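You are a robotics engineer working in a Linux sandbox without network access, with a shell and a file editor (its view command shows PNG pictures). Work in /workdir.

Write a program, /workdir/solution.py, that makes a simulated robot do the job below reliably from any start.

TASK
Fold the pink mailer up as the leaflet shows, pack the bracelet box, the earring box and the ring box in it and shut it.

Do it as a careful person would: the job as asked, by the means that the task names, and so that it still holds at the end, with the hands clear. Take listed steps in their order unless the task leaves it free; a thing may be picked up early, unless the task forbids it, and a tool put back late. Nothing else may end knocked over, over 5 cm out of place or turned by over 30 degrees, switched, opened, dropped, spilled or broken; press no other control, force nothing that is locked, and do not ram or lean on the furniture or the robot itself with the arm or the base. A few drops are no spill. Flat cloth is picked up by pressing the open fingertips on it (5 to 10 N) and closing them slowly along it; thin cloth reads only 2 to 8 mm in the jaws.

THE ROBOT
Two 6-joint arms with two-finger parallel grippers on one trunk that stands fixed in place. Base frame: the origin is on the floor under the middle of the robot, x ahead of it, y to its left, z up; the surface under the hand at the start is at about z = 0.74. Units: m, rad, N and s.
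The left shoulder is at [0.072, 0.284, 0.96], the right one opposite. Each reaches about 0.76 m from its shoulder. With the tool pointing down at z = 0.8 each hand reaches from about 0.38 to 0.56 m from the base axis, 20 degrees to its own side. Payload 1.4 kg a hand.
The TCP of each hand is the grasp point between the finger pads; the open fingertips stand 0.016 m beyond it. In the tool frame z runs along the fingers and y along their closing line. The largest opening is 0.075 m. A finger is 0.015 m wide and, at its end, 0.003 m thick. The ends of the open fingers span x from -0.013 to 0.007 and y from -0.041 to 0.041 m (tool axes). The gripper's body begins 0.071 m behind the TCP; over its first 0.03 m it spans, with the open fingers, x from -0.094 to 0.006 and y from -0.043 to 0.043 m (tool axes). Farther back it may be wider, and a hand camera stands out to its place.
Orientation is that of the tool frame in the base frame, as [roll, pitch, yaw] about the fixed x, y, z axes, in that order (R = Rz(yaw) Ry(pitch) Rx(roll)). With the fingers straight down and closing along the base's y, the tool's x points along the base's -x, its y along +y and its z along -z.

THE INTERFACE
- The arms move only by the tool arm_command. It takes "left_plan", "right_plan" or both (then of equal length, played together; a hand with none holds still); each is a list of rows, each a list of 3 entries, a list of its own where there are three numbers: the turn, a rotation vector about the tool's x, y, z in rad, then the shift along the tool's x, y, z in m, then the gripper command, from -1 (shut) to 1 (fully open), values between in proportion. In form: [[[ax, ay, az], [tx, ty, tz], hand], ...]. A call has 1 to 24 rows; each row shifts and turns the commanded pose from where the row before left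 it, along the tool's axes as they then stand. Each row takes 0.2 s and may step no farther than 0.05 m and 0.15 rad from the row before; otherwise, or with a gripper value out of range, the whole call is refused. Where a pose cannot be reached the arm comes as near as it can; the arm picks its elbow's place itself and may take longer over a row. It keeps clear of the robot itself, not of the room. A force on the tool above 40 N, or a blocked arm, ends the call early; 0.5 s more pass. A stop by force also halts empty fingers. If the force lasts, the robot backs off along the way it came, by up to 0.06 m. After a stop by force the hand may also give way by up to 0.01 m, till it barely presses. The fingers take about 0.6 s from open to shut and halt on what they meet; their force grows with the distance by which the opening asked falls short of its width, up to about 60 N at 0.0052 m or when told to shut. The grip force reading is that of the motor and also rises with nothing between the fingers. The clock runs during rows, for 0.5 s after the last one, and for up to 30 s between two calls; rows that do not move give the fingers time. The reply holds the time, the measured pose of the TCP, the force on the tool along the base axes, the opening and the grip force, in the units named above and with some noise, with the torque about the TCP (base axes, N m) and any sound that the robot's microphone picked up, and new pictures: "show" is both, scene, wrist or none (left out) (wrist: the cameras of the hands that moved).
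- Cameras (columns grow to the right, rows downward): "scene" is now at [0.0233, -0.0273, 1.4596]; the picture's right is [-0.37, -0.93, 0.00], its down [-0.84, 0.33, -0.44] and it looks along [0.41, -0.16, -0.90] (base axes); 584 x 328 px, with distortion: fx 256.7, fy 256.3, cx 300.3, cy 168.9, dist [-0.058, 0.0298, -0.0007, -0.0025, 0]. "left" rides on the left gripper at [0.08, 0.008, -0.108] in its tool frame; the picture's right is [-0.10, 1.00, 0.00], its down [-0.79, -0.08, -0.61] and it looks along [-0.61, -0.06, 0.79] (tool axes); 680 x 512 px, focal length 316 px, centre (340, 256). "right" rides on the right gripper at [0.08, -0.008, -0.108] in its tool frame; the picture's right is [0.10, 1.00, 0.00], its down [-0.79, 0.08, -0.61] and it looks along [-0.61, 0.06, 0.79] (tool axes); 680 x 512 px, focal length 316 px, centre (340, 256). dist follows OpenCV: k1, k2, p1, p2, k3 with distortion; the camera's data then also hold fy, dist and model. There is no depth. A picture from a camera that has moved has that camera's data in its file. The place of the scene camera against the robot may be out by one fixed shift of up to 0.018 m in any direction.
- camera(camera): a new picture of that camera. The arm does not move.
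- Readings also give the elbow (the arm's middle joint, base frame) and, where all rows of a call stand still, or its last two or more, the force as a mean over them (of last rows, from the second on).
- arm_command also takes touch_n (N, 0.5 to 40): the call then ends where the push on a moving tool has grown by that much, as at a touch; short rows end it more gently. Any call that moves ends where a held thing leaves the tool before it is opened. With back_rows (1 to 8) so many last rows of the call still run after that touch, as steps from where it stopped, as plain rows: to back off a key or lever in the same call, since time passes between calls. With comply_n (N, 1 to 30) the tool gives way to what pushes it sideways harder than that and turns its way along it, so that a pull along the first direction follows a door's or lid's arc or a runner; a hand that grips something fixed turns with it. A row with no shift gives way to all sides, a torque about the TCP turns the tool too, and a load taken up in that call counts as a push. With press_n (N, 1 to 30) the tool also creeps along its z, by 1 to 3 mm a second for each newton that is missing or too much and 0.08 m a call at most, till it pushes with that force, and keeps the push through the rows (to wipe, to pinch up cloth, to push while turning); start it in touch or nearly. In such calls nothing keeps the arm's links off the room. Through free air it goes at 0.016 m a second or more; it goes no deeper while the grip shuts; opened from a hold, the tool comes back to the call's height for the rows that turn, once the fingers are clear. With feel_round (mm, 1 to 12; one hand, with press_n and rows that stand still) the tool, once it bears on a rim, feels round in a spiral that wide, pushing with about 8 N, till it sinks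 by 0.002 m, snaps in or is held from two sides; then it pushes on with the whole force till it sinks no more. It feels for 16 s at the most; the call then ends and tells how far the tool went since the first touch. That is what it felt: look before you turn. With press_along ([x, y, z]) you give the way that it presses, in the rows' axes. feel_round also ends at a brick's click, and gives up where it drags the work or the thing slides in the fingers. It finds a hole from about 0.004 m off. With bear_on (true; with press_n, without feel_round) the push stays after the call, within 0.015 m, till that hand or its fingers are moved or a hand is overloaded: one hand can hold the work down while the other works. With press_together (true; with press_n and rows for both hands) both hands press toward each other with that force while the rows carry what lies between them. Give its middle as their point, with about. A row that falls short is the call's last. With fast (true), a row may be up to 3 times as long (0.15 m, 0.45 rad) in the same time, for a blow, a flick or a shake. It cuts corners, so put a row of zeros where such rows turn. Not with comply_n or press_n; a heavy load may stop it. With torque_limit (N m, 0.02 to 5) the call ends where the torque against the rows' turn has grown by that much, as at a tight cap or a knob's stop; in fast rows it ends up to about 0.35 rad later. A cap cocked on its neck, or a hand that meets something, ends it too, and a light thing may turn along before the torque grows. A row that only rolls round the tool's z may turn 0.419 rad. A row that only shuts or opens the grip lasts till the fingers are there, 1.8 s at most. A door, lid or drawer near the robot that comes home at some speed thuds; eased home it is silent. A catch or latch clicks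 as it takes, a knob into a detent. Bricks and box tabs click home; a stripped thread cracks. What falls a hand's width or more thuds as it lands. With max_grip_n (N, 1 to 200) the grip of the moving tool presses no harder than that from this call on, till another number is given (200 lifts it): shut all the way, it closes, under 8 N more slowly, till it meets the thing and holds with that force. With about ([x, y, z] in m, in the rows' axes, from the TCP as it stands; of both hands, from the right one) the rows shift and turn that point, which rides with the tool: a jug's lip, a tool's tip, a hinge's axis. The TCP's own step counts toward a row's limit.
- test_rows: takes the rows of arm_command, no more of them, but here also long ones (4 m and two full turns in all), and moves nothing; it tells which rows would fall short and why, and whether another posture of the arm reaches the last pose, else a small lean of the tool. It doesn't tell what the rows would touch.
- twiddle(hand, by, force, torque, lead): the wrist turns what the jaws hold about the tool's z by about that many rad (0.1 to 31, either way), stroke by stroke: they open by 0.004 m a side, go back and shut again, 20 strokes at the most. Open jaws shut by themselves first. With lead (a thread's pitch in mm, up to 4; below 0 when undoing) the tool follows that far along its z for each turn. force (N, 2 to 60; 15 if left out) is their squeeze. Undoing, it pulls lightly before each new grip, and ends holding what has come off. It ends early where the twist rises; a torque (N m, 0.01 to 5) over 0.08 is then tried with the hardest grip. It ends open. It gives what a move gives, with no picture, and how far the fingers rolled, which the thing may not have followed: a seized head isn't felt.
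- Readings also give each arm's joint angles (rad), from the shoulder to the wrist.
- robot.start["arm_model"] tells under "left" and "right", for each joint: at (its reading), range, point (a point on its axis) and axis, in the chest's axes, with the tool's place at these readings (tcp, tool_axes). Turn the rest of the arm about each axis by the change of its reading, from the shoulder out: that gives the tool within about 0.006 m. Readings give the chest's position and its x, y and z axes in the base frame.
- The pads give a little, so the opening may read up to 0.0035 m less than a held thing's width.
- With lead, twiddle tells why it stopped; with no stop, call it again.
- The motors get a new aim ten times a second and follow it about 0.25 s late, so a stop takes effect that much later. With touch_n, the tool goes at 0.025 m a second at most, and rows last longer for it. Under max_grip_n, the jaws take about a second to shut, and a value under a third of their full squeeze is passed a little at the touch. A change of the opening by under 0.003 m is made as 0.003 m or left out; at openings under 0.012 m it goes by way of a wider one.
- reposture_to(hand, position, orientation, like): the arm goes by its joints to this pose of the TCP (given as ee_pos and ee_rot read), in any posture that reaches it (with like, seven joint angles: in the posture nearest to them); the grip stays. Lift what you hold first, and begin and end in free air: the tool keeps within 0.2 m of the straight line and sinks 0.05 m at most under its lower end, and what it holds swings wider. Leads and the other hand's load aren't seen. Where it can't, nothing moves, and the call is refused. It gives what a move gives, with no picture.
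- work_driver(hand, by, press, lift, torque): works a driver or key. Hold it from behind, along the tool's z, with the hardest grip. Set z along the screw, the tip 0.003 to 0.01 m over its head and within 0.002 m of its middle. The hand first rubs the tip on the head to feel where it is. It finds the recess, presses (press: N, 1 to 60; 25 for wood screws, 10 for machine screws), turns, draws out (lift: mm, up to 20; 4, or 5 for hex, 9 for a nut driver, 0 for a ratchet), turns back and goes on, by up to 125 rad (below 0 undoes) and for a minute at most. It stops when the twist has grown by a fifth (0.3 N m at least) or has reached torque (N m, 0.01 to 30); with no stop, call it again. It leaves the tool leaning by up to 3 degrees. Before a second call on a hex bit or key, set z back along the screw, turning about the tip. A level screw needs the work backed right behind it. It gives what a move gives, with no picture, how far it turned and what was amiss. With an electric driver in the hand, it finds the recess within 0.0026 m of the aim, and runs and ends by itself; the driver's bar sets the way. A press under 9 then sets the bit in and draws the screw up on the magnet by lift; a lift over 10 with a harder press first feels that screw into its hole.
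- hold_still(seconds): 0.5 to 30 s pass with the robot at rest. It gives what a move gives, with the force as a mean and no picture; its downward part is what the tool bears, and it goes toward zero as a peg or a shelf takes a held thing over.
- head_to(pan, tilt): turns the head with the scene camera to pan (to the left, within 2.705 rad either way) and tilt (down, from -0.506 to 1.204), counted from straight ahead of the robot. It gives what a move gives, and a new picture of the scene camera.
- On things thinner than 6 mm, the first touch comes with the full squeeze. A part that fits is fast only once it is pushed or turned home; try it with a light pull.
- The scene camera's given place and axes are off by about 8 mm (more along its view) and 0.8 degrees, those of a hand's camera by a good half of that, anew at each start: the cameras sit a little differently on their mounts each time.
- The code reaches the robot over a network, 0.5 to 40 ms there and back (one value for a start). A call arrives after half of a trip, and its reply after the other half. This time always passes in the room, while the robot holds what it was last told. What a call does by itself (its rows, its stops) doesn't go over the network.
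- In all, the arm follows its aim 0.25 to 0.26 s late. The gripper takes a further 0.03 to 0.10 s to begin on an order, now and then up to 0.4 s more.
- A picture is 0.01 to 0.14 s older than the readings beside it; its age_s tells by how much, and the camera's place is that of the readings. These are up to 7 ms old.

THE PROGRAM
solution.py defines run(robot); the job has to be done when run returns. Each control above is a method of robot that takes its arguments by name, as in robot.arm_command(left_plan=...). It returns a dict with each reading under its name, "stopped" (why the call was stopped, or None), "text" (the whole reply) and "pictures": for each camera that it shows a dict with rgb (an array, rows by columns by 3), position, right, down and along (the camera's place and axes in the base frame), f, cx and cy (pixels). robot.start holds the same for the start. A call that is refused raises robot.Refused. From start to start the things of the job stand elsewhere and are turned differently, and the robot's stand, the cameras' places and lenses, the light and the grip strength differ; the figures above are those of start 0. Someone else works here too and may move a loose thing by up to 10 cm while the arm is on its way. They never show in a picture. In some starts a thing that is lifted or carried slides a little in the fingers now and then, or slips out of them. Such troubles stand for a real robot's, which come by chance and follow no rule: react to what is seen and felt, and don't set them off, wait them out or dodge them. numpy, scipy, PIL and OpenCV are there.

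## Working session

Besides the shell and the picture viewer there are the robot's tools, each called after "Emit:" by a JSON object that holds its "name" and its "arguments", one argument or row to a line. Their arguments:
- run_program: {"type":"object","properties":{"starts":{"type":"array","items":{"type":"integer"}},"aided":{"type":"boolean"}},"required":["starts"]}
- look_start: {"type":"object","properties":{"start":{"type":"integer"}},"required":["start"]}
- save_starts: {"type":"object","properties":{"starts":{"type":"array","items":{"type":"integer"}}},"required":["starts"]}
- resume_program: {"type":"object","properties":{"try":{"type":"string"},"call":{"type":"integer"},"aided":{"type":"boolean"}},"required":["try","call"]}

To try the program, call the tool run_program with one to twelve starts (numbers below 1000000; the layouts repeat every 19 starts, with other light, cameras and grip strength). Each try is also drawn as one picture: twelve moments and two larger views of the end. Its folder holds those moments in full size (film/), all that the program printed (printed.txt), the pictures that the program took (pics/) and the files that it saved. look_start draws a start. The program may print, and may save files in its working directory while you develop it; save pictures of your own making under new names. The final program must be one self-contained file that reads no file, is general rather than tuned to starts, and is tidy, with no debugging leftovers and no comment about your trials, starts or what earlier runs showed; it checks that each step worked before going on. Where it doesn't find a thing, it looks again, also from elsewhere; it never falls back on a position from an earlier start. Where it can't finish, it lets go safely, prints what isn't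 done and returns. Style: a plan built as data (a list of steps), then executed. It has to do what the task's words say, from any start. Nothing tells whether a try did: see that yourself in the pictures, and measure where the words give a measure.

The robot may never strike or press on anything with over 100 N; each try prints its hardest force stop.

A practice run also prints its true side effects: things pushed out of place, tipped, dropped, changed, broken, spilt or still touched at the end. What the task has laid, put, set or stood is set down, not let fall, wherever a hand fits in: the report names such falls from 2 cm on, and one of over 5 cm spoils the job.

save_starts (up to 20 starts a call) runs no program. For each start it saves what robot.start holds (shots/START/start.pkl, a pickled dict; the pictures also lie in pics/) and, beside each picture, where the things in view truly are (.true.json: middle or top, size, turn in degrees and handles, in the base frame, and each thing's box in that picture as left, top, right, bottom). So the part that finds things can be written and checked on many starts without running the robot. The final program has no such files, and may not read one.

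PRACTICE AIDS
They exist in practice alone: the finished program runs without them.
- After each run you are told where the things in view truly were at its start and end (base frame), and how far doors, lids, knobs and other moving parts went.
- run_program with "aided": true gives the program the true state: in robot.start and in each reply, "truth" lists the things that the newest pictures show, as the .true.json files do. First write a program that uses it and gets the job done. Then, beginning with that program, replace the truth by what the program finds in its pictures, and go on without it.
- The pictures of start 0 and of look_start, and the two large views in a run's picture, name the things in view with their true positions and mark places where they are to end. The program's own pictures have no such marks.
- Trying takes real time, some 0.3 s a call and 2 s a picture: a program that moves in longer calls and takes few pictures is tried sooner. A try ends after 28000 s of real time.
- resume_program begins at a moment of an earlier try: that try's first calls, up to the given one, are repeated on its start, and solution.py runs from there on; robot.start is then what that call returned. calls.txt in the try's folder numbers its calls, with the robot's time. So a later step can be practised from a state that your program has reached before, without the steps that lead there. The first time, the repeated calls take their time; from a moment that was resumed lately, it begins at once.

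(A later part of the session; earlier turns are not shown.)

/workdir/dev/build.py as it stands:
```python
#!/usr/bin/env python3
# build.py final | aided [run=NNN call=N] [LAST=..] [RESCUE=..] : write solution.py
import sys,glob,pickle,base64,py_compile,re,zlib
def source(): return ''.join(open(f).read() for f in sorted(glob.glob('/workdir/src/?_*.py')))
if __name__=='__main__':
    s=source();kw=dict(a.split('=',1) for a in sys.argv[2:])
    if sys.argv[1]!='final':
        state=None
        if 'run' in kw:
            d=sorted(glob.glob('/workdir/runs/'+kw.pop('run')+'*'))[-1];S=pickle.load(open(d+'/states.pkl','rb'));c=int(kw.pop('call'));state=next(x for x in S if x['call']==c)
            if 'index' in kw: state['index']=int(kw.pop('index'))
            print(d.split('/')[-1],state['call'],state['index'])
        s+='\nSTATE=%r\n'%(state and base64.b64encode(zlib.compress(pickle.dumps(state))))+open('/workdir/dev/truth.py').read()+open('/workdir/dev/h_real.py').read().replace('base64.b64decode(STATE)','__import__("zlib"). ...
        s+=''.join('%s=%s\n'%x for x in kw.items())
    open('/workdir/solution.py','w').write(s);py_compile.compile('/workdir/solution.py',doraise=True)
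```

Emit:
{"name": "run_program", "arguments": {
  "starts": [1,6,16,18,4,9],
  "aided": true
}}

```text
start 1: the program ran to its end; ended at 824 s after 315 calls; force stops 0; side effects: none; picture: runs/071_start1/film.png
truly, at the start (base frame, m): pink mailer middle [0.341, -0.065, 0.741], turned -111.0 degrees; bracelet box middle [0.416, -0.369, 0.749], turned -91.0 degrees; pink mailer inside top [0.345, -0.066, 0.743], turned -111.0 degrees; earring box middle [0.335, -0.333, 0.749], turned -118.0 degrees; ring box middle [0.391, 0.274, 0.75], turned -70.0 degrees; pink mailer left front ear middle [0.301, 0.073, 0.741], turned to -0.0 degrees (shut 90.0, open 0.0); pink mailer front wall middle [0.26, -0.034, 0.741], turned to 0.0 degrees (shut 90.0, open 0.0); pink mailer left outer wall middle [0.384, 0.051, 0.741], turned to -0.0 degrees (shut 90.0, open 0.0); pink mailer left wall top middle [0.396, 0.083, 0.741], turned to 0.0 degrees (shut 90.0, open 0.0); pink mailer left inner wall middle [0.408, 0.114, 0.741], turned to 0.0 degrees (shut 90.0, open 0.0); pink mailer left back ear middle [0.461, 0.013, 0.741], turned to 0.0 degrees (shut 90.0, open 0.0); pink mailer right front ear middle [0.22, -0.142, 0.741], turned to -0.0 degrees (shut 90.0, open 0.0); pink mailer right inner wall middle [0.274, -0.244, 0.741], turned to 0.0 degrees (shut 90.0, open 0.0); pink mailer right wall top middle [0.285, -0.212, 0.741], turned to 0.0 degrees (shut 90.0, open 0.0); pink mailer back wall middle [0.423, -0.095, 0.741], turned to -0.0 degrees (shut 90.0, open 0.0); pink mailer right outer wall middle [0.297, -0.181, 0.741], turned to -0.0 degrees (shut 90.0, open 0.0)
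truly, at the end (base frame, m): pink mailer middle [0.377, -0.02, 0.741], turned -90.0 degrees; bracelet box middle [0.382, -0.023, 0.752], turned 1.0 degrees; pink mailer inside top [0.381, -0.02, 0.743], turned -90.0 degrees; earring box middle [0.312, -0.367, 0.749], turned -90.0 degrees; ring box middle [0.329, 0.29, 0.75], turned -1.0 degrees; pink mailer left wall top middle [0.376, 0.11, 0.793], turned to 49.2 degrees (shut 90.0, open 0.0); pink mailer right lid wing middle [0.447, -0.124, 0.857], turned to 13.5 degrees (shut 90.0, open 0.0); pink mailer left lid wing middle [0.452, 0.084, 0.855], turned to -1.3 degrees (shut 90.0, open 0.0); pink mailer left inner wall middle [0.376, 0.08, 0.803], turned to 64.9 degrees (shut 90.0, open 0.0); pink mailer right wall top middle [0.377, -0.111, 0.803], turned to 89.4 degrees (shut 90.0, open 0.0); pink mailer left outer wall middle [0.376, 0.092, 0.766], turned to 51.6 degrees (shut 90.0, open 0.0); pink mailer right outer wall middle [0.377, -0.114, 0.772], turned to 89.5 degrees (shut 90.0, open 0.0); pink mailer left front ear middle [0.344, 0.071, 0.772], turned to 85.4 degrees (shut 90.0, open 0.0); pink mailer right front ear middle [0.344, -0.111, 0.772], turned to 89.5 degrees (shut 90.0, open 0.0); pink mailer right inner wall middle [0.377, -0.107, 0.773], turned to 89.9 degrees (shut 90.0, open 0.0); pink mailer left back ear middle [0.409, 0.072, 0.772], turned to 85.0 degrees (shut 90.0, open 0.0)
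truly, parts that move: pink mailer left front ear turns from 90 (shut) to 0 (open) degrees: -0 at the start, -9 to 143.9 on the way, 85.4 at the end; pink mailer front wall turns from 90 (shut) to 0 (open) degrees: 0 at the start, 0 to 139.2 on the way, 88 at the end; pink mailer left outer wall turns from 90 (shut) to 0 (open) degrees: -0 at the start, -0.1 to 90.4 on the way, 51.6 at the end; pink mailer left wall top turns from 90 (shut) to 0 (open) degrees: 0 at the start, -0.8 to 90.1 on the way, 49.2 at the end; pink mailer left inner wall turns from 90 (shut) to 0 (open) degrees: 0 at the start, 0 to 109.7 on the way, 64.9 at the end; pink mailer left back ear turns from 90 (shut) to 0 (open) degrees: 0 at the start, -1.2 to 142.5 on the way, 85 at the end; pink mailer right front ear turns from 90 (shut) to 0 (open) degrees: -0 at the start, -9 to 144.3 on the way, 89.5 at the end; pink mailer right inner wall turns from 90 (shut) to 0 (open) degrees: 0 at the start, -0.2 to 131.5 on the way, 89.9 at the end
Trying to pack the bracelet box: the bracelet box is not where it was
Trying to pack the bracelet box: the bracelet box is not where it was
Trying to pack the bracelet box: the bracelet box is not where it was
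STOPPED could not pack the bracelet box

start 6: the program ran to its end; ended at 1048 s after 389 calls; force stops 0; side effects: none; picture: runs/071_start6/film.png
truly, at the start (base frame, m): pink mailer middle [0.369, -0.006, 0.741], turned -73.0 degrees; bracelet box middle [0.476, -0.264, 0.749], turned -158.0 degrees; pink mailer inside top [0.372, -0.005, 0.743], turned -73.0 degrees; earring box middle [0.371, -0.292, 0.749], turned -89.0 degrees; ring box middle [0.453, 0.357, 0.75], turned -104.0 degrees; pink mailer left wall top middle [0.322, 0.144, 0.741], turned to 0.0 degrees (shut 90.0, open 0.0); pink mailer left outer wall middle [0.332, 0.112, 0.741], turned to -0.0 degrees (shut 90.0, open 0.0); pink mailer left inner wall middle [0.312, 0.176, 0.741], turned to 0.0 degrees (shut 90.0, open 0.0); pink mailer left front ear middle [0.253, 0.078, 0.741], turned to -0.0 degrees (shut 90.0, open 0.0); pink mailer left back ear middle [0.416, 0.129, 0.741], turned to 0.0 degrees (shut 90.0, open 0.0); pink mailer right front ear middle [0.321, -0.142, 0.741], turned to -0.0 degrees (shut 90.0, open 0.0); pink mailer right inner wall middle [0.426, -0.189, 0.741], turned to 0.0 degrees (shut 90.0, open 0.0); pink mailer right wall top middle [0.416, -0.157, 0.741], turned to 0.0 degrees (shut 90.0, open 0.0); pink mailer right outer wall middle [0.406, -0.125, 0.741], turned to -0.0 degrees (shut 90.0, open 0.0); pink mailer front wall middle [0.286, -0.032, 0.741], turned to 0.0 degrees (shut 90.0, open 0.0); pink mailer back wall middle [0.452, 0.019, 0.741], turned to -0.0 degrees (shut 90.0, open 0.0)
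truly, at the end (base frame, m): pink mailer right wall top middle [0.377, -0.11, 0.803], turned to 82.9 degrees (shut 90.0, open 0.0); pink mailer left wall top middle [0.37, 0.07, 0.803], turned to 75.5 degrees (shut 90.0, open 0.0); pink mailer right outer wall middle [0.377, -0.113, 0.772], turned to 89.6 degrees (shut 90.0, open 0.0); pink mailer left outer wall middle [0.37, 0.073, 0.772], turned to 89.7 degrees (shut 90.0, open 0.0); pink mailer right front ear middle [0.345, -0.111, 0.771], turned to 89.5 degrees (shut 90.0, open 0.0); pink mailer right inner wall middle [0.377, -0.106, 0.773], turned to 96.4 degrees (shut 90.0, open 0.0); pink mailer right lid wing middle [0.378, -0.102, 0.778], turned to 90.6 degrees (shut 90.0, open 0.0); pink mailer left inner wall middle [0.37, 0.066, 0.774], turned to 103.7 degrees (shut 90.0, open 0.0); pink mailer left lid wing middle [0.371, 0.062, 0.778], turned to 89.0 degrees (shut 90.0, open 0.0); pink mailer lid middle [0.374, -0.02, 0.8], turned to 91.4 degrees (shut 90.0, open 0.0); pink mailer tuck flap middle [0.32, -0.022, 0.771], turned to 88.2 degrees (shut 90.0, open 0.0); pink mailer front wall middle [0.316, -0.022, 0.772], turned to 88.1 degrees (shut 90.0, open 0.0); pink mailer back wall middle [0.429, -0.018, 0.772], turned to 91.1 degrees (shut 90.0, open 0.0); polishing cloth middle [0.669, -0.475, 0.757], its own corners [[0.579, -0.419, 0.748], [0.574, -0.488, 0.747], [0.745, -0.509, 0.741], [0.76, -0.409, 0.742]], 27% lying open
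truly, parts that move: pink mailer left wall top turns from 90 (shut) to 0 (open) degrees: 0 at the start, -1.1 to 92.1 on the way, 75.5 at the end; pink mailer left outer wall turns from 90 (shut) to 0 (open) degrees: -0 at the start, -0.1 to 90.4 on the way, 89.7 at the end; pink mailer left inner wall turns from 90 (shut) to 0 (open) degrees: 0 at the start, 0 to 108.3 on the way, 103.7 at the end; pink mailer left front ear turns from 90 (shut) to 0 (open) degrees: -0 at the start, -2.9 to 143.9 on the way, 89.5 at the end; pink mailer left back ear turns from 90 (shut) to 0 (open) degrees: 0 at the start, -1.4 to 143 on the way, 89.5 at the end; pink mailer right front ear turns from 90 (shut) to 0 (open) degrees: -0 at the start, -2.9 to 143.7 on the way, 89.5 at the end; pink mailer right inner wall turns from 90 (shut) to 0 (open) degrees: 0 at the start, 0 to 132 on the way, 96.4 at the end; pink mailer right wall top turns from 90 (shut) to 0 (open) degrees: 0 at the start, -2.2 to 86.1 on the way, 82.9 at the end
done

start 16: the program ran to its end; ended at 958 s after 367 calls; force stops 0; side effects: none; picture: runs/071_start16/film.png
truly, at the start (base frame, m): pink mailer middle [0.258, -0.134, 0.741], turned -76.0 degrees; bracelet box middle [0.372, -0.459, 0.749], turned -59.0 degrees; pink mailer inside top [0.262, -0.133, 0.743], turned -76.0 degrees; earring box middle [0.288, -0.442, 0.749], turned -82.0 degrees; ring box middle [0.331, 0.2, 0.75], turned -93.0 degrees; pink mailer left outer wall middle [0.229, -0.014, 0.741], turned to -0.0 degrees (shut 90.0, open 0.0); pink mailer left back ear middle [0.314, -0.002, 0.741], turned to 0.0 degrees (shut 90.0, open 0.0); pink mailer left wall top middle [0.221, 0.019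, 0.741], turned to 0.0 degrees (shut 90.0, open 0.0); pink mailer left inner wall middle [0.213, 0.051, 0.741], turned to 0.0 degrees (shut 90.0, open 0.0); pink mailer back wall middle [0.343, -0.113, 0.741], turned to -0.0 degrees (shut 90.0, open 0.0); pink mailer left lid wing middle [0.401, 0.009, 0.741], turned to 0.0 degrees (shut 90.0, open 0.0); pink mailer front wall middle [0.174, -0.155, 0.741], turned to 0.0 degrees (shut 90.0, open 0.0); pink mailer lid middle [0.426, -0.093, 0.741], turned to -0.0 degrees (shut 90.0, open 0.0); pink mailer right inner wall middle [0.304, -0.32, 0.741], turned to 0.0 degrees (shut 90.0, open 0.0); pink mailer right wall top middle [0.296, -0.288, 0.741], turned to 0.0 degrees (shut 90.0, open 0.0); pink mailer right outer wall middle [0.288, -0.255, 0.741], turned to -0.0 degrees (shut 90.0, open 0.0)
truly, at the end (base frame, m): pink mailer middle [0.396, 0.005, 0.741], turned -89.0 degrees; bracelet box middle [0.372, -0.459, 0.749], turned -59.0 degrees; pink mailer inside top [0.4, 0.006, 0.743], turned -89.0 degrees; earring box middle [0.288, -0.442, 0.749], turned -82.0 degrees; ring box middle [0.291, 0.275, 0.75], turned 0.0 degrees; pink mailer right lid wing middle [0.47, -0.096, 0.857], turned to 15.8 degrees (shut 90.0, open 0.0); pink mailer left lid wing middle [0.471, 0.112, 0.855], turned to -0.5 degrees (shut 90.0, open 0.0); pink mailer left inner wall middle [0.391, 0.194, 0.756], turned to 23.4 degrees (shut 90.0, open 0.0); pink mailer right wall top middle [0.399, -0.085, 0.803], turned to 85.0 degrees (shut 90.0, open 0.0); pink mailer left wall top middle [0.392, 0.163, 0.744], turned to -0.6 degrees (shut 90.0, open 0.0); pink mailer right outer wall middle [0.399, -0.088, 0.772], turned to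 89.6 degrees (shut 90.0, open 0.0); pink mailer left front ear middle [0.363, 0.097, 0.77], turned to 85.1 degrees (shut 90.0, open 0.0); pink mailer right inner wall middle [0.398, -0.081, 0.773], turned to 94.3 degrees (shut 90.0, open 0.0); pink mailer left back ear middle [0.427, 0.099, 0.772], turned to 84.5 degrees (shut 90.0, open 0.0); pink mailer left outer wall middle [0.393, 0.129, 0.743], turned to 2.0 degrees (shut 90.0, open 0.0); pink mailer right back ear middle [0.431, -0.084, 0.772], turned to 89.5 degrees (shut 90.0, open 0.0)
truly, parts that move: pink mailer left outer wall turns from 90 (shut) to 0 (open) degrees: -0 at the start, -0.2 to 2.4 on the way, 2 at the end; pink mailer left back ear turns from 90 (shut) to 0 (open) degrees: 0 at the start, -3.5 to 142.5 on the way, 84.5 at the end; pink mailer left wall top turns from 90 (shut) to 0 (open) degrees: 0 at the start, -1.7 to 5.2 on the way, -0.6 at the end; pink mailer left inner wall turns from 90 (shut) to 0 (open) degrees: 0 at the start, 0 to 54 on the way, 23.4 at the end; pink mailer back wall turns from 90 (shut) to 0 (open) degrees: -0 at the start, -0.1 to 136.4 on the way, 87.7 at the end; pink mailer left lid wing turns from 90 (shut) to 0 (open) degrees: 0 at the start, -0.6 to 0.7 on the way, -0.5 at the end; pink mailer front wall turns from 90 (shut) to 0 (open) degrees: 0 at the start, 0 to 137.1 on the way, 91.2 at the end; pink mailer lid turns from 90 (shut) to 0 (open) degrees: -0 at the start, -35.1 to 3.5 on the way, -16.7 at the end
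STOPPED could not roll the left side wall over and latch it

start 18: the program ran to its end; ended at 232 s after 99 calls; force stops 0; side effects: none; picture: runs/071_start18/film.png
truly, at the start (base frame, m): pink mailer middle [0.38, -0.184, 0.741], turned -123.0 degrees; bracelet box middle [0.513, -0.459, 0.749], turned -175.0 degrees; pink mailer inside top [0.384, -0.186, 0.743], turned -123.0 degrees; earring box middle [0.368, -0.421, 0.749], turned -77.0 degrees; ring box middle [0.467, 0.189, 0.75], turned -67.0 degrees; pink mailer left front ear middle [0.37, -0.041, 0.741], turned to -0.0 degrees (shut 90.0, open 0.0); pink mailer right wall top middle [0.296, -0.317, 0.741], turned to 0.0 degrees (shut 90.0, open 0.0); pink mailer front wall middle [0.307, -0.137, 0.741], turned to 0.0 degrees (shut 90.0, open 0.0); pink mailer right outer wall middle [0.314, -0.288, 0.741], turned to -0.0 degrees (shut 90.0, open 0.0); pink mailer right inner wall middle [0.278, -0.345, 0.741], turned to 0.0 degrees (shut 90.0, open 0.0); pink mailer right back ear middle [0.391, -0.327, 0.741], turned to 0.0 degrees (shut 90.0, open 0.0); pink mailer right front ear middle [0.246, -0.235, 0.741], turned to -0.0 degrees (shut 90.0, open 0.0); pink mailer left outer wall middle [0.447, -0.079, 0.741], turned to -0.0 degrees (shut 90.0, open 0.0); pink mailer left wall top middle [0.465, -0.051, 0.741], turned to 0.0 degrees (shut 90.0, open 0.0); pink mailer back wall middle [0.454, -0.231, 0.741], turned to -0.0 degrees (shut 90.0, open 0.0); pink mailer right lid wing middle [0.47, -0.365, 0.741], turned to 0.0 degrees (shut 90.0, open 0.0)
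truly, at the end (base frame, m): pink mailer middle [0.37, -0.189, 0.741], turned -121.0 degrees; bracelet box middle [0.513, -0.459, 0.749], turned -175.0 degrees; pink mailer inside top [0.373, -0.191, 0.743], turned -121.0 degrees; earring box middle [0.368, -0.421, 0.749], turned -77.0 degrees; ring box middle [0.467, 0.189, 0.75], turned -67.0 degrees; pink mailer right outer wall middle [0.306, -0.296, 0.742], turned to 0.1 degrees (shut 90.0, open 0.0); pink mailer right wall top middle [0.289, -0.325, 0.742], turned to -1.0 degrees (shut 90.0, open 0.0); pink mailer right inner wall middle [0.273, -0.353, 0.748], turned to 14.2 degrees (shut 90.0, open 0.0); pink mailer right front ear middle [0.237, -0.245, 0.742], turned to 0.1 degrees (shut 90.0, open 0.0); pink mailer right back ear middle [0.385, -0.332, 0.742], turned to 0.0 degrees (shut 90.0, open 0.0); pink mailer front wall middle [0.295, -0.145, 0.742], turned to 0.1 degrees (shut 90.0, open 0.0); pink mailer back wall middle [0.445, -0.234, 0.741], turned to 0.0 degrees (shut 90.0, open 0.0); pink mailer right lid wing middle [0.465, -0.367, 0.742], turned to 0.0 degrees (shut 90.0, open 0.0); pink mailer left inner wall middle [0.467, -0.025, 0.742], turned to 0.4 degrees (shut 90.0, open 0.0); pink mailer lid middle [0.518, -0.277, 0.742], turned to 0.0 degrees (shut 90.0, open 0.0); pink mailer left front ear middle [0.354, -0.047, 0.742], turned to 0.2 degrees (shut 90.0, open 0.0)
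truly, parts that move: pink mailer left front ear turns from 90 (shut) to 0 (open) degrees: -0 at the start, -0 to 0.2 on the way, 0.2 at the end; pink mailer right wall top turns from 90 (shut) to 0 (open) degrees: 0 at the start, -1 to 5.9 on the way, -1 at the end; pink mailer front wall turns from 90 (shut) to 0 (open) degrees: 0 at the start, 0 to 0.1 on the way, 0.1 at the end; pink mailer right outer wall turns from 90 (shut) to 0 (open) degrees: -0 at the start, -0.2 to 0.1 on the way, 0.1 at the end; pink mailer right inner wall turns from 90 (shut) to 0 (open) degrees: 0 at the start, 0 to 14.3 on the way, 14.2 at the end; pink mailer right back ear turns from 90 (shut) to 0 (open) degrees: 0 at the start, 0 to 0 on the way, 0 at the end; pink mailer right front ear turns from 90 (shut) to 0 (open) degrees: -0 at the start, -0 to 0.1 on the way, 0.1 at the end; pink mailer left outer wall turns from 90 (shut) to 0 (open) degrees: -0 at the start, -0.1 to 0.4 on the way, 0.4 at the end
Trying to slide the mailer into place: a hand fell short of its way
Trying to slide the mailer into place: a hand fell short of its way
Trying to slide the mailer into place: a hand fell short of its way
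Trying to lift an edge to pull by: the left hand cannot reach
Trying to slide the mailer into place: a hand fell short of its way
STOPPED could not slide the mailer into place

start 4: the program ran to its end; ended at 728 s after 264 calls; force stops 0; side effects: none; picture: runs/071_start4/film.png
truly, at the start (base frame, m): pink mailer middle [0.443, -0.067, 0.741], turned -105.0 degrees; bracelet box middle [0.508, -0.348, 0.749], turned 109.0 degrees; pink mailer inside top [0.447, -0.068, 0.743], turned -105.0 degrees; earring box middle [0.366, -0.33, 0.749], turned -84.0 degrees; ring box middle [0.452, 0.31, 0.75], turned -118.0 degrees; pink mailer right front ear middle [0.33, -0.155, 0.741], turned to -0.0 degrees (shut 90.0, open 0.0); pink mailer right wall top middle [0.402, -0.219, 0.741], turned to 0.0 degrees (shut 90.0, open 0.0); pink mailer right outer wall middle [0.411, -0.187, 0.741], turned to -0.0 degrees (shut 90.0, open 0.0); pink mailer right inner wall middle [0.393, -0.251, 0.741], turned to 0.0 degrees (shut 90.0, open 0.0); pink mailer front wall middle [0.36, -0.044, 0.741], turned to 0.0 degrees (shut 90.0, open 0.0); pink mailer left front ear middle [0.391, 0.066, 0.741], turned to -0.0 degrees (shut 90.0, open 0.0); pink mailer right back ear middle [0.496, -0.2, 0.741], turned to 0.0 degrees (shut 90.0, open 0.0); pink mailer left outer wall middle [0.476, 0.053, 0.741], turned to -0.0 degrees (shut 90.0, open 0.0); pink mailer back wall middle [0.528, -0.09, 0.741], turned to -0.0 degrees (shut 90.0, open 0.0); pink mailer left wall top middle [0.485, 0.085, 0.741], turned to 0.0 degrees (shut 90.0, open 0.0); pink mailer right lid wing middle [0.583, -0.214, 0.741], turned to 0.0 degrees (shut 90.0, open 0.0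)
truly, at the end (base frame, m): pink mailer middle [0.384, -0.009, 0.742], turned -91.0 degrees; bracelet box middle [0.487, -0.418, 0.749], turned 179.0 degrees; pink mailer inside top [0.388, -0.009, 0.743], turned -91.0 degrees; earring box middle [0.334, -0.387, 0.749], turned -91.0 degrees; ring box middle [0.46, 0.389, 0.75], turned -90.0 degrees; pink mailer right inner wall middle [0.38, -0.197, 0.754], turned to 22.7 degrees (shut 90.0, open 0.0); pink mailer left inner wall middle [0.387, 0.18, 0.752], turned to 19.6 degrees (shut 90.0, open 0.0); pink mailer right lid wing middle [0.485, -0.113, 0.849], turned to 25.7 degrees (shut 90.0, open 0.0); pink mailer right wall top middle [0.381, -0.167, 0.742], turned to 0.6 degrees (shut 90.0, open 0.0); pink mailer left wall top middle [0.387, 0.149, 0.742], turned to 1.2 degrees (shut 90.0, open 0.0); pink mailer left lid wing middle [0.496, 0.094, 0.844], turned to 0.1 degrees (shut 90.0, open 0.0); pink mailer right back ear middle [0.425, -0.103, 0.777], turned to 82.6 degrees (shut 90.0, open 0.0); pink mailer right outer wall middle [0.381, -0.133, 0.742], turned to 0.3 degrees (shut 90.0, open 0.0); pink mailer left back ear middle [0.453, 0.105, 0.769], turned to -1.1 degrees (shut 90.0, open 0.0); pink mailer left outer wall middle [0.386, 0.115, 0.742], turned to -0.0 degrees (shut 90.0, open 0.0); pink mailer right front ear middle [0.298, -0.122, 0.751], turned to 0.0 degrees (shut 90.0, open 0.0)
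truly, parts that move: pink mailer right front ear turns from 90 (shut) to 0 (open) degrees: -0 at the start, -0 to 0.1 on the way, 0 at the end; pink mailer right wall top turns from 90 (shut) to 0 (open) degrees: 0 at the start, -1 to 4.5 on the way, 0.6 at the end; pink mailer right outer wall turns from 90 (shut) to 0 (open) degrees: -0 at the start, -0.1 to 2.8 on the way, 0.3 at the end; pink mailer right inner wall turns from 90 (shut) to 0 (open) degrees: 0 at the start, -0.1 to 53.5 on the way, 22.7 at the end; pink mailer front wall turns from 90 (shut) to 0 (open) degrees: 0 at the start, -21.4 to 57.2 on the way, 19.5 at the end; pink mailer left front ear turns from 90 (shut) to 0 (open) degrees: -0 at the start, -0 to 1.4 on the way, 1 at the end; pink mailer right back ear turns from 90 (shut) to 0 (open) degrees: 0 at the start, -3.9 to 139.7 on the way, 82.6 at the end; pink mailer left outer wall turns from 90 (shut) to 0 (open) degrees: -0 at the start, -5.4 to 2.7 on the way, -0 at the end
Trying to slide the mailer into place: a hand fell short of its way
STOPPED could not fold the right front ear in

start 9: the program ran to its end; ended at 257 s after 112 calls; force stops 0; side effects: none; picture: runs/071_start9/film.png
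truly, at the start (base frame, m): pink mailer middle [0.367, 0.022, 0.741], turned -59.0 degrees; bracelet box middle [0.43, -0.265, 0.749], turned -113.0 degrees; pink mailer inside top [0.37, 0.024, 0.743], turned -59.0 degrees; earring box middle [0.299, -0.292, 0.749], turned -76.0 degrees; ring box middle [0.409, 0.324, 0.75], turned -74.0 degrees; pink mailer right front ear middle [0.352, -0.12, 0.741], turned to -0.0 degrees (shut 90.0, open 0.0); pink mailer left outer wall middle [0.304, 0.129, 0.741], turned to -0.0 degrees (shut 90.0, open 0.0); pink mailer left wall top middle [0.286, 0.158, 0.741], turned to 0.0 degrees (shut 90.0, open 0.0); pink mailer left inner wall middle [0.269, 0.186, 0.741], turned to 0.0 degrees (shut 90.0, open 0.0); pink mailer left back ear middle [0.382, 0.165, 0.741], turned to 0.0 degrees (shut 90.0, open 0.0); pink mailer left front ear middle [0.235, 0.077, 0.741], turned to -0.0 degrees (shut 90.0, open 0.0); pink mailer right inner wall middle [0.465, -0.142, 0.741], turned to 0.0 degrees (shut 90.0, open 0.0); pink mailer right wall top middle [0.448, -0.114, 0.741], turned to 0.0 degrees (shut 90.0, open 0.0); pink mailer right outer wall middle [0.43, -0.085, 0.741], turned to -0.0 degrees (shut 90.0, open 0.0); pink mailer back wall middle [0.442, 0.067, 0.741], turned to -0.0 degrees (shut 90.0, open 0.0); pink mailer front wall middle [0.293, -0.022, 0.741], turned to 0.0 degrees (shut 90.0, open 0.0)
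truly, at the end (base frame, m): pink mailer middle [0.358, 0.019, 0.742], turned -56.0 degrees; bracelet box middle [0.432, -0.416, 0.749], turned 180.0 degrees; pink mailer inside top [0.362, 0.021, 0.743], turned -56.0 degrees; earring box middle [0.255, -0.341, 0.749], turned -91.0 degrees; ring box middle [0.409, 0.324, 0.75], turned -74.0 degrees; pink mailer left inner wall middle [0.252, 0.176, 0.749], turned to 14.6 degrees (shut 90.0, open 0.0); pink mailer right inner wall middle [0.464, -0.139, 0.751], turned to 18.8 degrees (shut 90.0, open 0.0); pink mailer right front ear middle [0.351, -0.125, 0.742], turned to 0.0 degrees (shut 90.0, open 0.0); pink mailer left wall top middle [0.27, 0.149, 0.742], turned to -0.7 degrees (shut 90.0, open 0.0); pink mailer left back ear middle [0.365, 0.162, 0.742], turned to 0.0 degrees (shut 90.0, open 0.0); pink mailer right wall top middle [0.446, -0.112, 0.742], turned to -0.7 degrees (shut 90.0, open 0.0); pink mailer left outer wall middle [0.289, 0.121, 0.742], turned to 0.1 degrees (shut 90.0, open 0.0); pink mailer right outer wall middle [0.428, -0.084, 0.742], turned to 0.2 degrees (shut 90.0, open 0.0); pink mailer left lid wing middle [0.443, 0.202, 0.742], turned to 0.0 degrees (shut 90.0, open 0.0); pink mailer left front ear middle [0.223, 0.066, 0.742], turned to 0.0 degrees (shut 90.0, open 0.0); pink mailer right back ear middle [0.493, -0.029, 0.742], turned to 0.2 degrees (shut 90.0, open 0.0)
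truly, parts that move: pink mailer right front ear turns from 90 (shut) to 0 (open) degrees: -0 at the start, -0 to -0 on the way, 0 at the end; pink mailer left outer wall turns from 90 (shut) to 0 (open) degrees: -0 at the start, -0.1 to 0.3 on the way, 0.1 at the end; pink mailer left wall top turns from 90 (shut) to 0 (open) degrees: 0 at the start, -0.8 to 5.2 on the way, -0.7 at the end; pink mailer left inner wall turns from 90 (shut) to 0 (open) degrees: 0 at the start, 0 to 40.4 on the way, 14.6 at the end; pink mailer left back ear turns from 90 (shut) to 0 (open) degrees: 0 at the start, 0 to 0 on the way, 0 at the end; pink mailer left front ear turns from 90 (shut) to 0 (open) degrees: -0 at the start, -0 to -0 on the way, 0 at the end; pink mailer right inner wall turns from 90 (shut) to 0 (open) degrees: 0 at the start, 0 to 47.8 on the way, 18.8 at the end; pink mailer right wall top turns from 90 (shut) to 0 (open) degrees: 0 at the start, -0.7 to 5.1 on the way, -0.7 at the end
Trying to slide the mailer into place: a hand fell short of its way
Trying to slide the mailer into place: a hand fell short of its way
Trying to slide the mailer into place: a hand fell short of its way
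Trying to slide the mailer into place: the right hand cannot reach
STOPPED could not slide the mailer into place
```

```bash
cd /workdir; wc -l src/*.py; ls runs | tail -20; cat dev/sv.sh; cat /tmp/lat.py
```

```text
  112 src/a_geometry.py
  320 src/b_vision.py
  408 src/c_rig.py
  497 src/d_folds.py
  333 src/e_plan.py
 1670 total
067_start6
068_start1
068_start15
068_start4
068_start6
068_start9
069_start15
069_start6
070_start1
070_start15
070_start16
070_start18
070_start4
070_start6
071_start1
071_start16
071_start18
071_start4
071_start6
071_start9
#!/bin/bash
# sv.sh run : steps of a run, one line each
for f in /workdir/runs/$1*/dev.txt; do echo "== $f"; python3 - $f "${2:-0}" "${3:-9999}" <<'PY'
import sys,re
out=[];prev=set()
for l in open(sys.argv[1]):
    l=l.rstrip()
    if re.match(r' *\d+s #',l): out.append(re.sub(r'the |edge of |into place|\(try 0\)|out of |wall|mailer ','',l.strip()))
    elif l.startswith('   survey'):
        m=re.search(r'M (\S+) err \[(.*?)\](.*)',l)
        if not m: out[-1]+=l;continue
        t=set(m[3].split())-{'|'};k=lambda s:re.match(r'(\w+=)?(-?\d+)?',s)
        new=[x for x in sorted(t) if not any(k(x)[1] and k(x)[1]==k(y)[1] and abs(int(k(x)[2])-int(k(y)[2]))<4 for y in prev)];prev=t
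        out[-1]+=' > %s %s%s'%(m[1],' '.join(new),' err '+m[2] if max(abs(float(x)) for x in m[2].split())>2.5 else '')
    elif re.search('TROUBLE|STOPPED|FAILED|^end|Error|OFF',l): out[-1]+=' !'+l.strip()[:70]
print('\n'.join(o for o in out if int(sys.argv[2])<=int(re.search(r'#(\d+)',o)[1])<=int(sys.argv[3])))
PY
done
import sys,glob,pickle
sys.path.insert(0,'/workdir/dev')
import build
exec(build.source()+open('/workdir/dev/truth.py').read())
run,a,b,side=sys.argv[1],int(sys.argv[2]),int(sys.argv[3]),sys.argv[4]
d=sorted(glob.glob('/workdir/runs/'+run+'*'))[-1]
L=pickle.load(open(d+'/log.pkl','rb'));S=pickle.load(open(d+'/states.pkl','rb'))
def alive(v):
    if type(v) is tuple: return Pose(v[1],v[2]) if v[0]=='Pose' else tuple(map(alive,v[1:]))
    return v
st=[s for s in S if s['call']<=a][-1];arm=Arm.__new__(Arm);arm.__dict__.update({k:alive(v) for k,v in st['arms'][side=='right'].items()})
F=alive(st['rig']['frame'])
for l in L:
    if a<=l['n']<=b:
        arm.take(l);M=F@true_mailer(l);P=M.inverse()@arm.pose;A=true_angles(l)
        print(l['n'],l['by'],'palm',np.round(P@PALM,1),'tip',np.round(P@TIP,1),'att',I(attitude(P.rot)),'F',I(arm.force),'T',np.round(l[side+'_torque'],2),'w%.1f g%.0f'%(arm.width,l[side+'_grip_force']),*['%.1f'%A.get(side+n,np.nan) for n in(' outer wall',' wall top',' inner wall')],'b%.0f'%A.get('back wall',0))
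```

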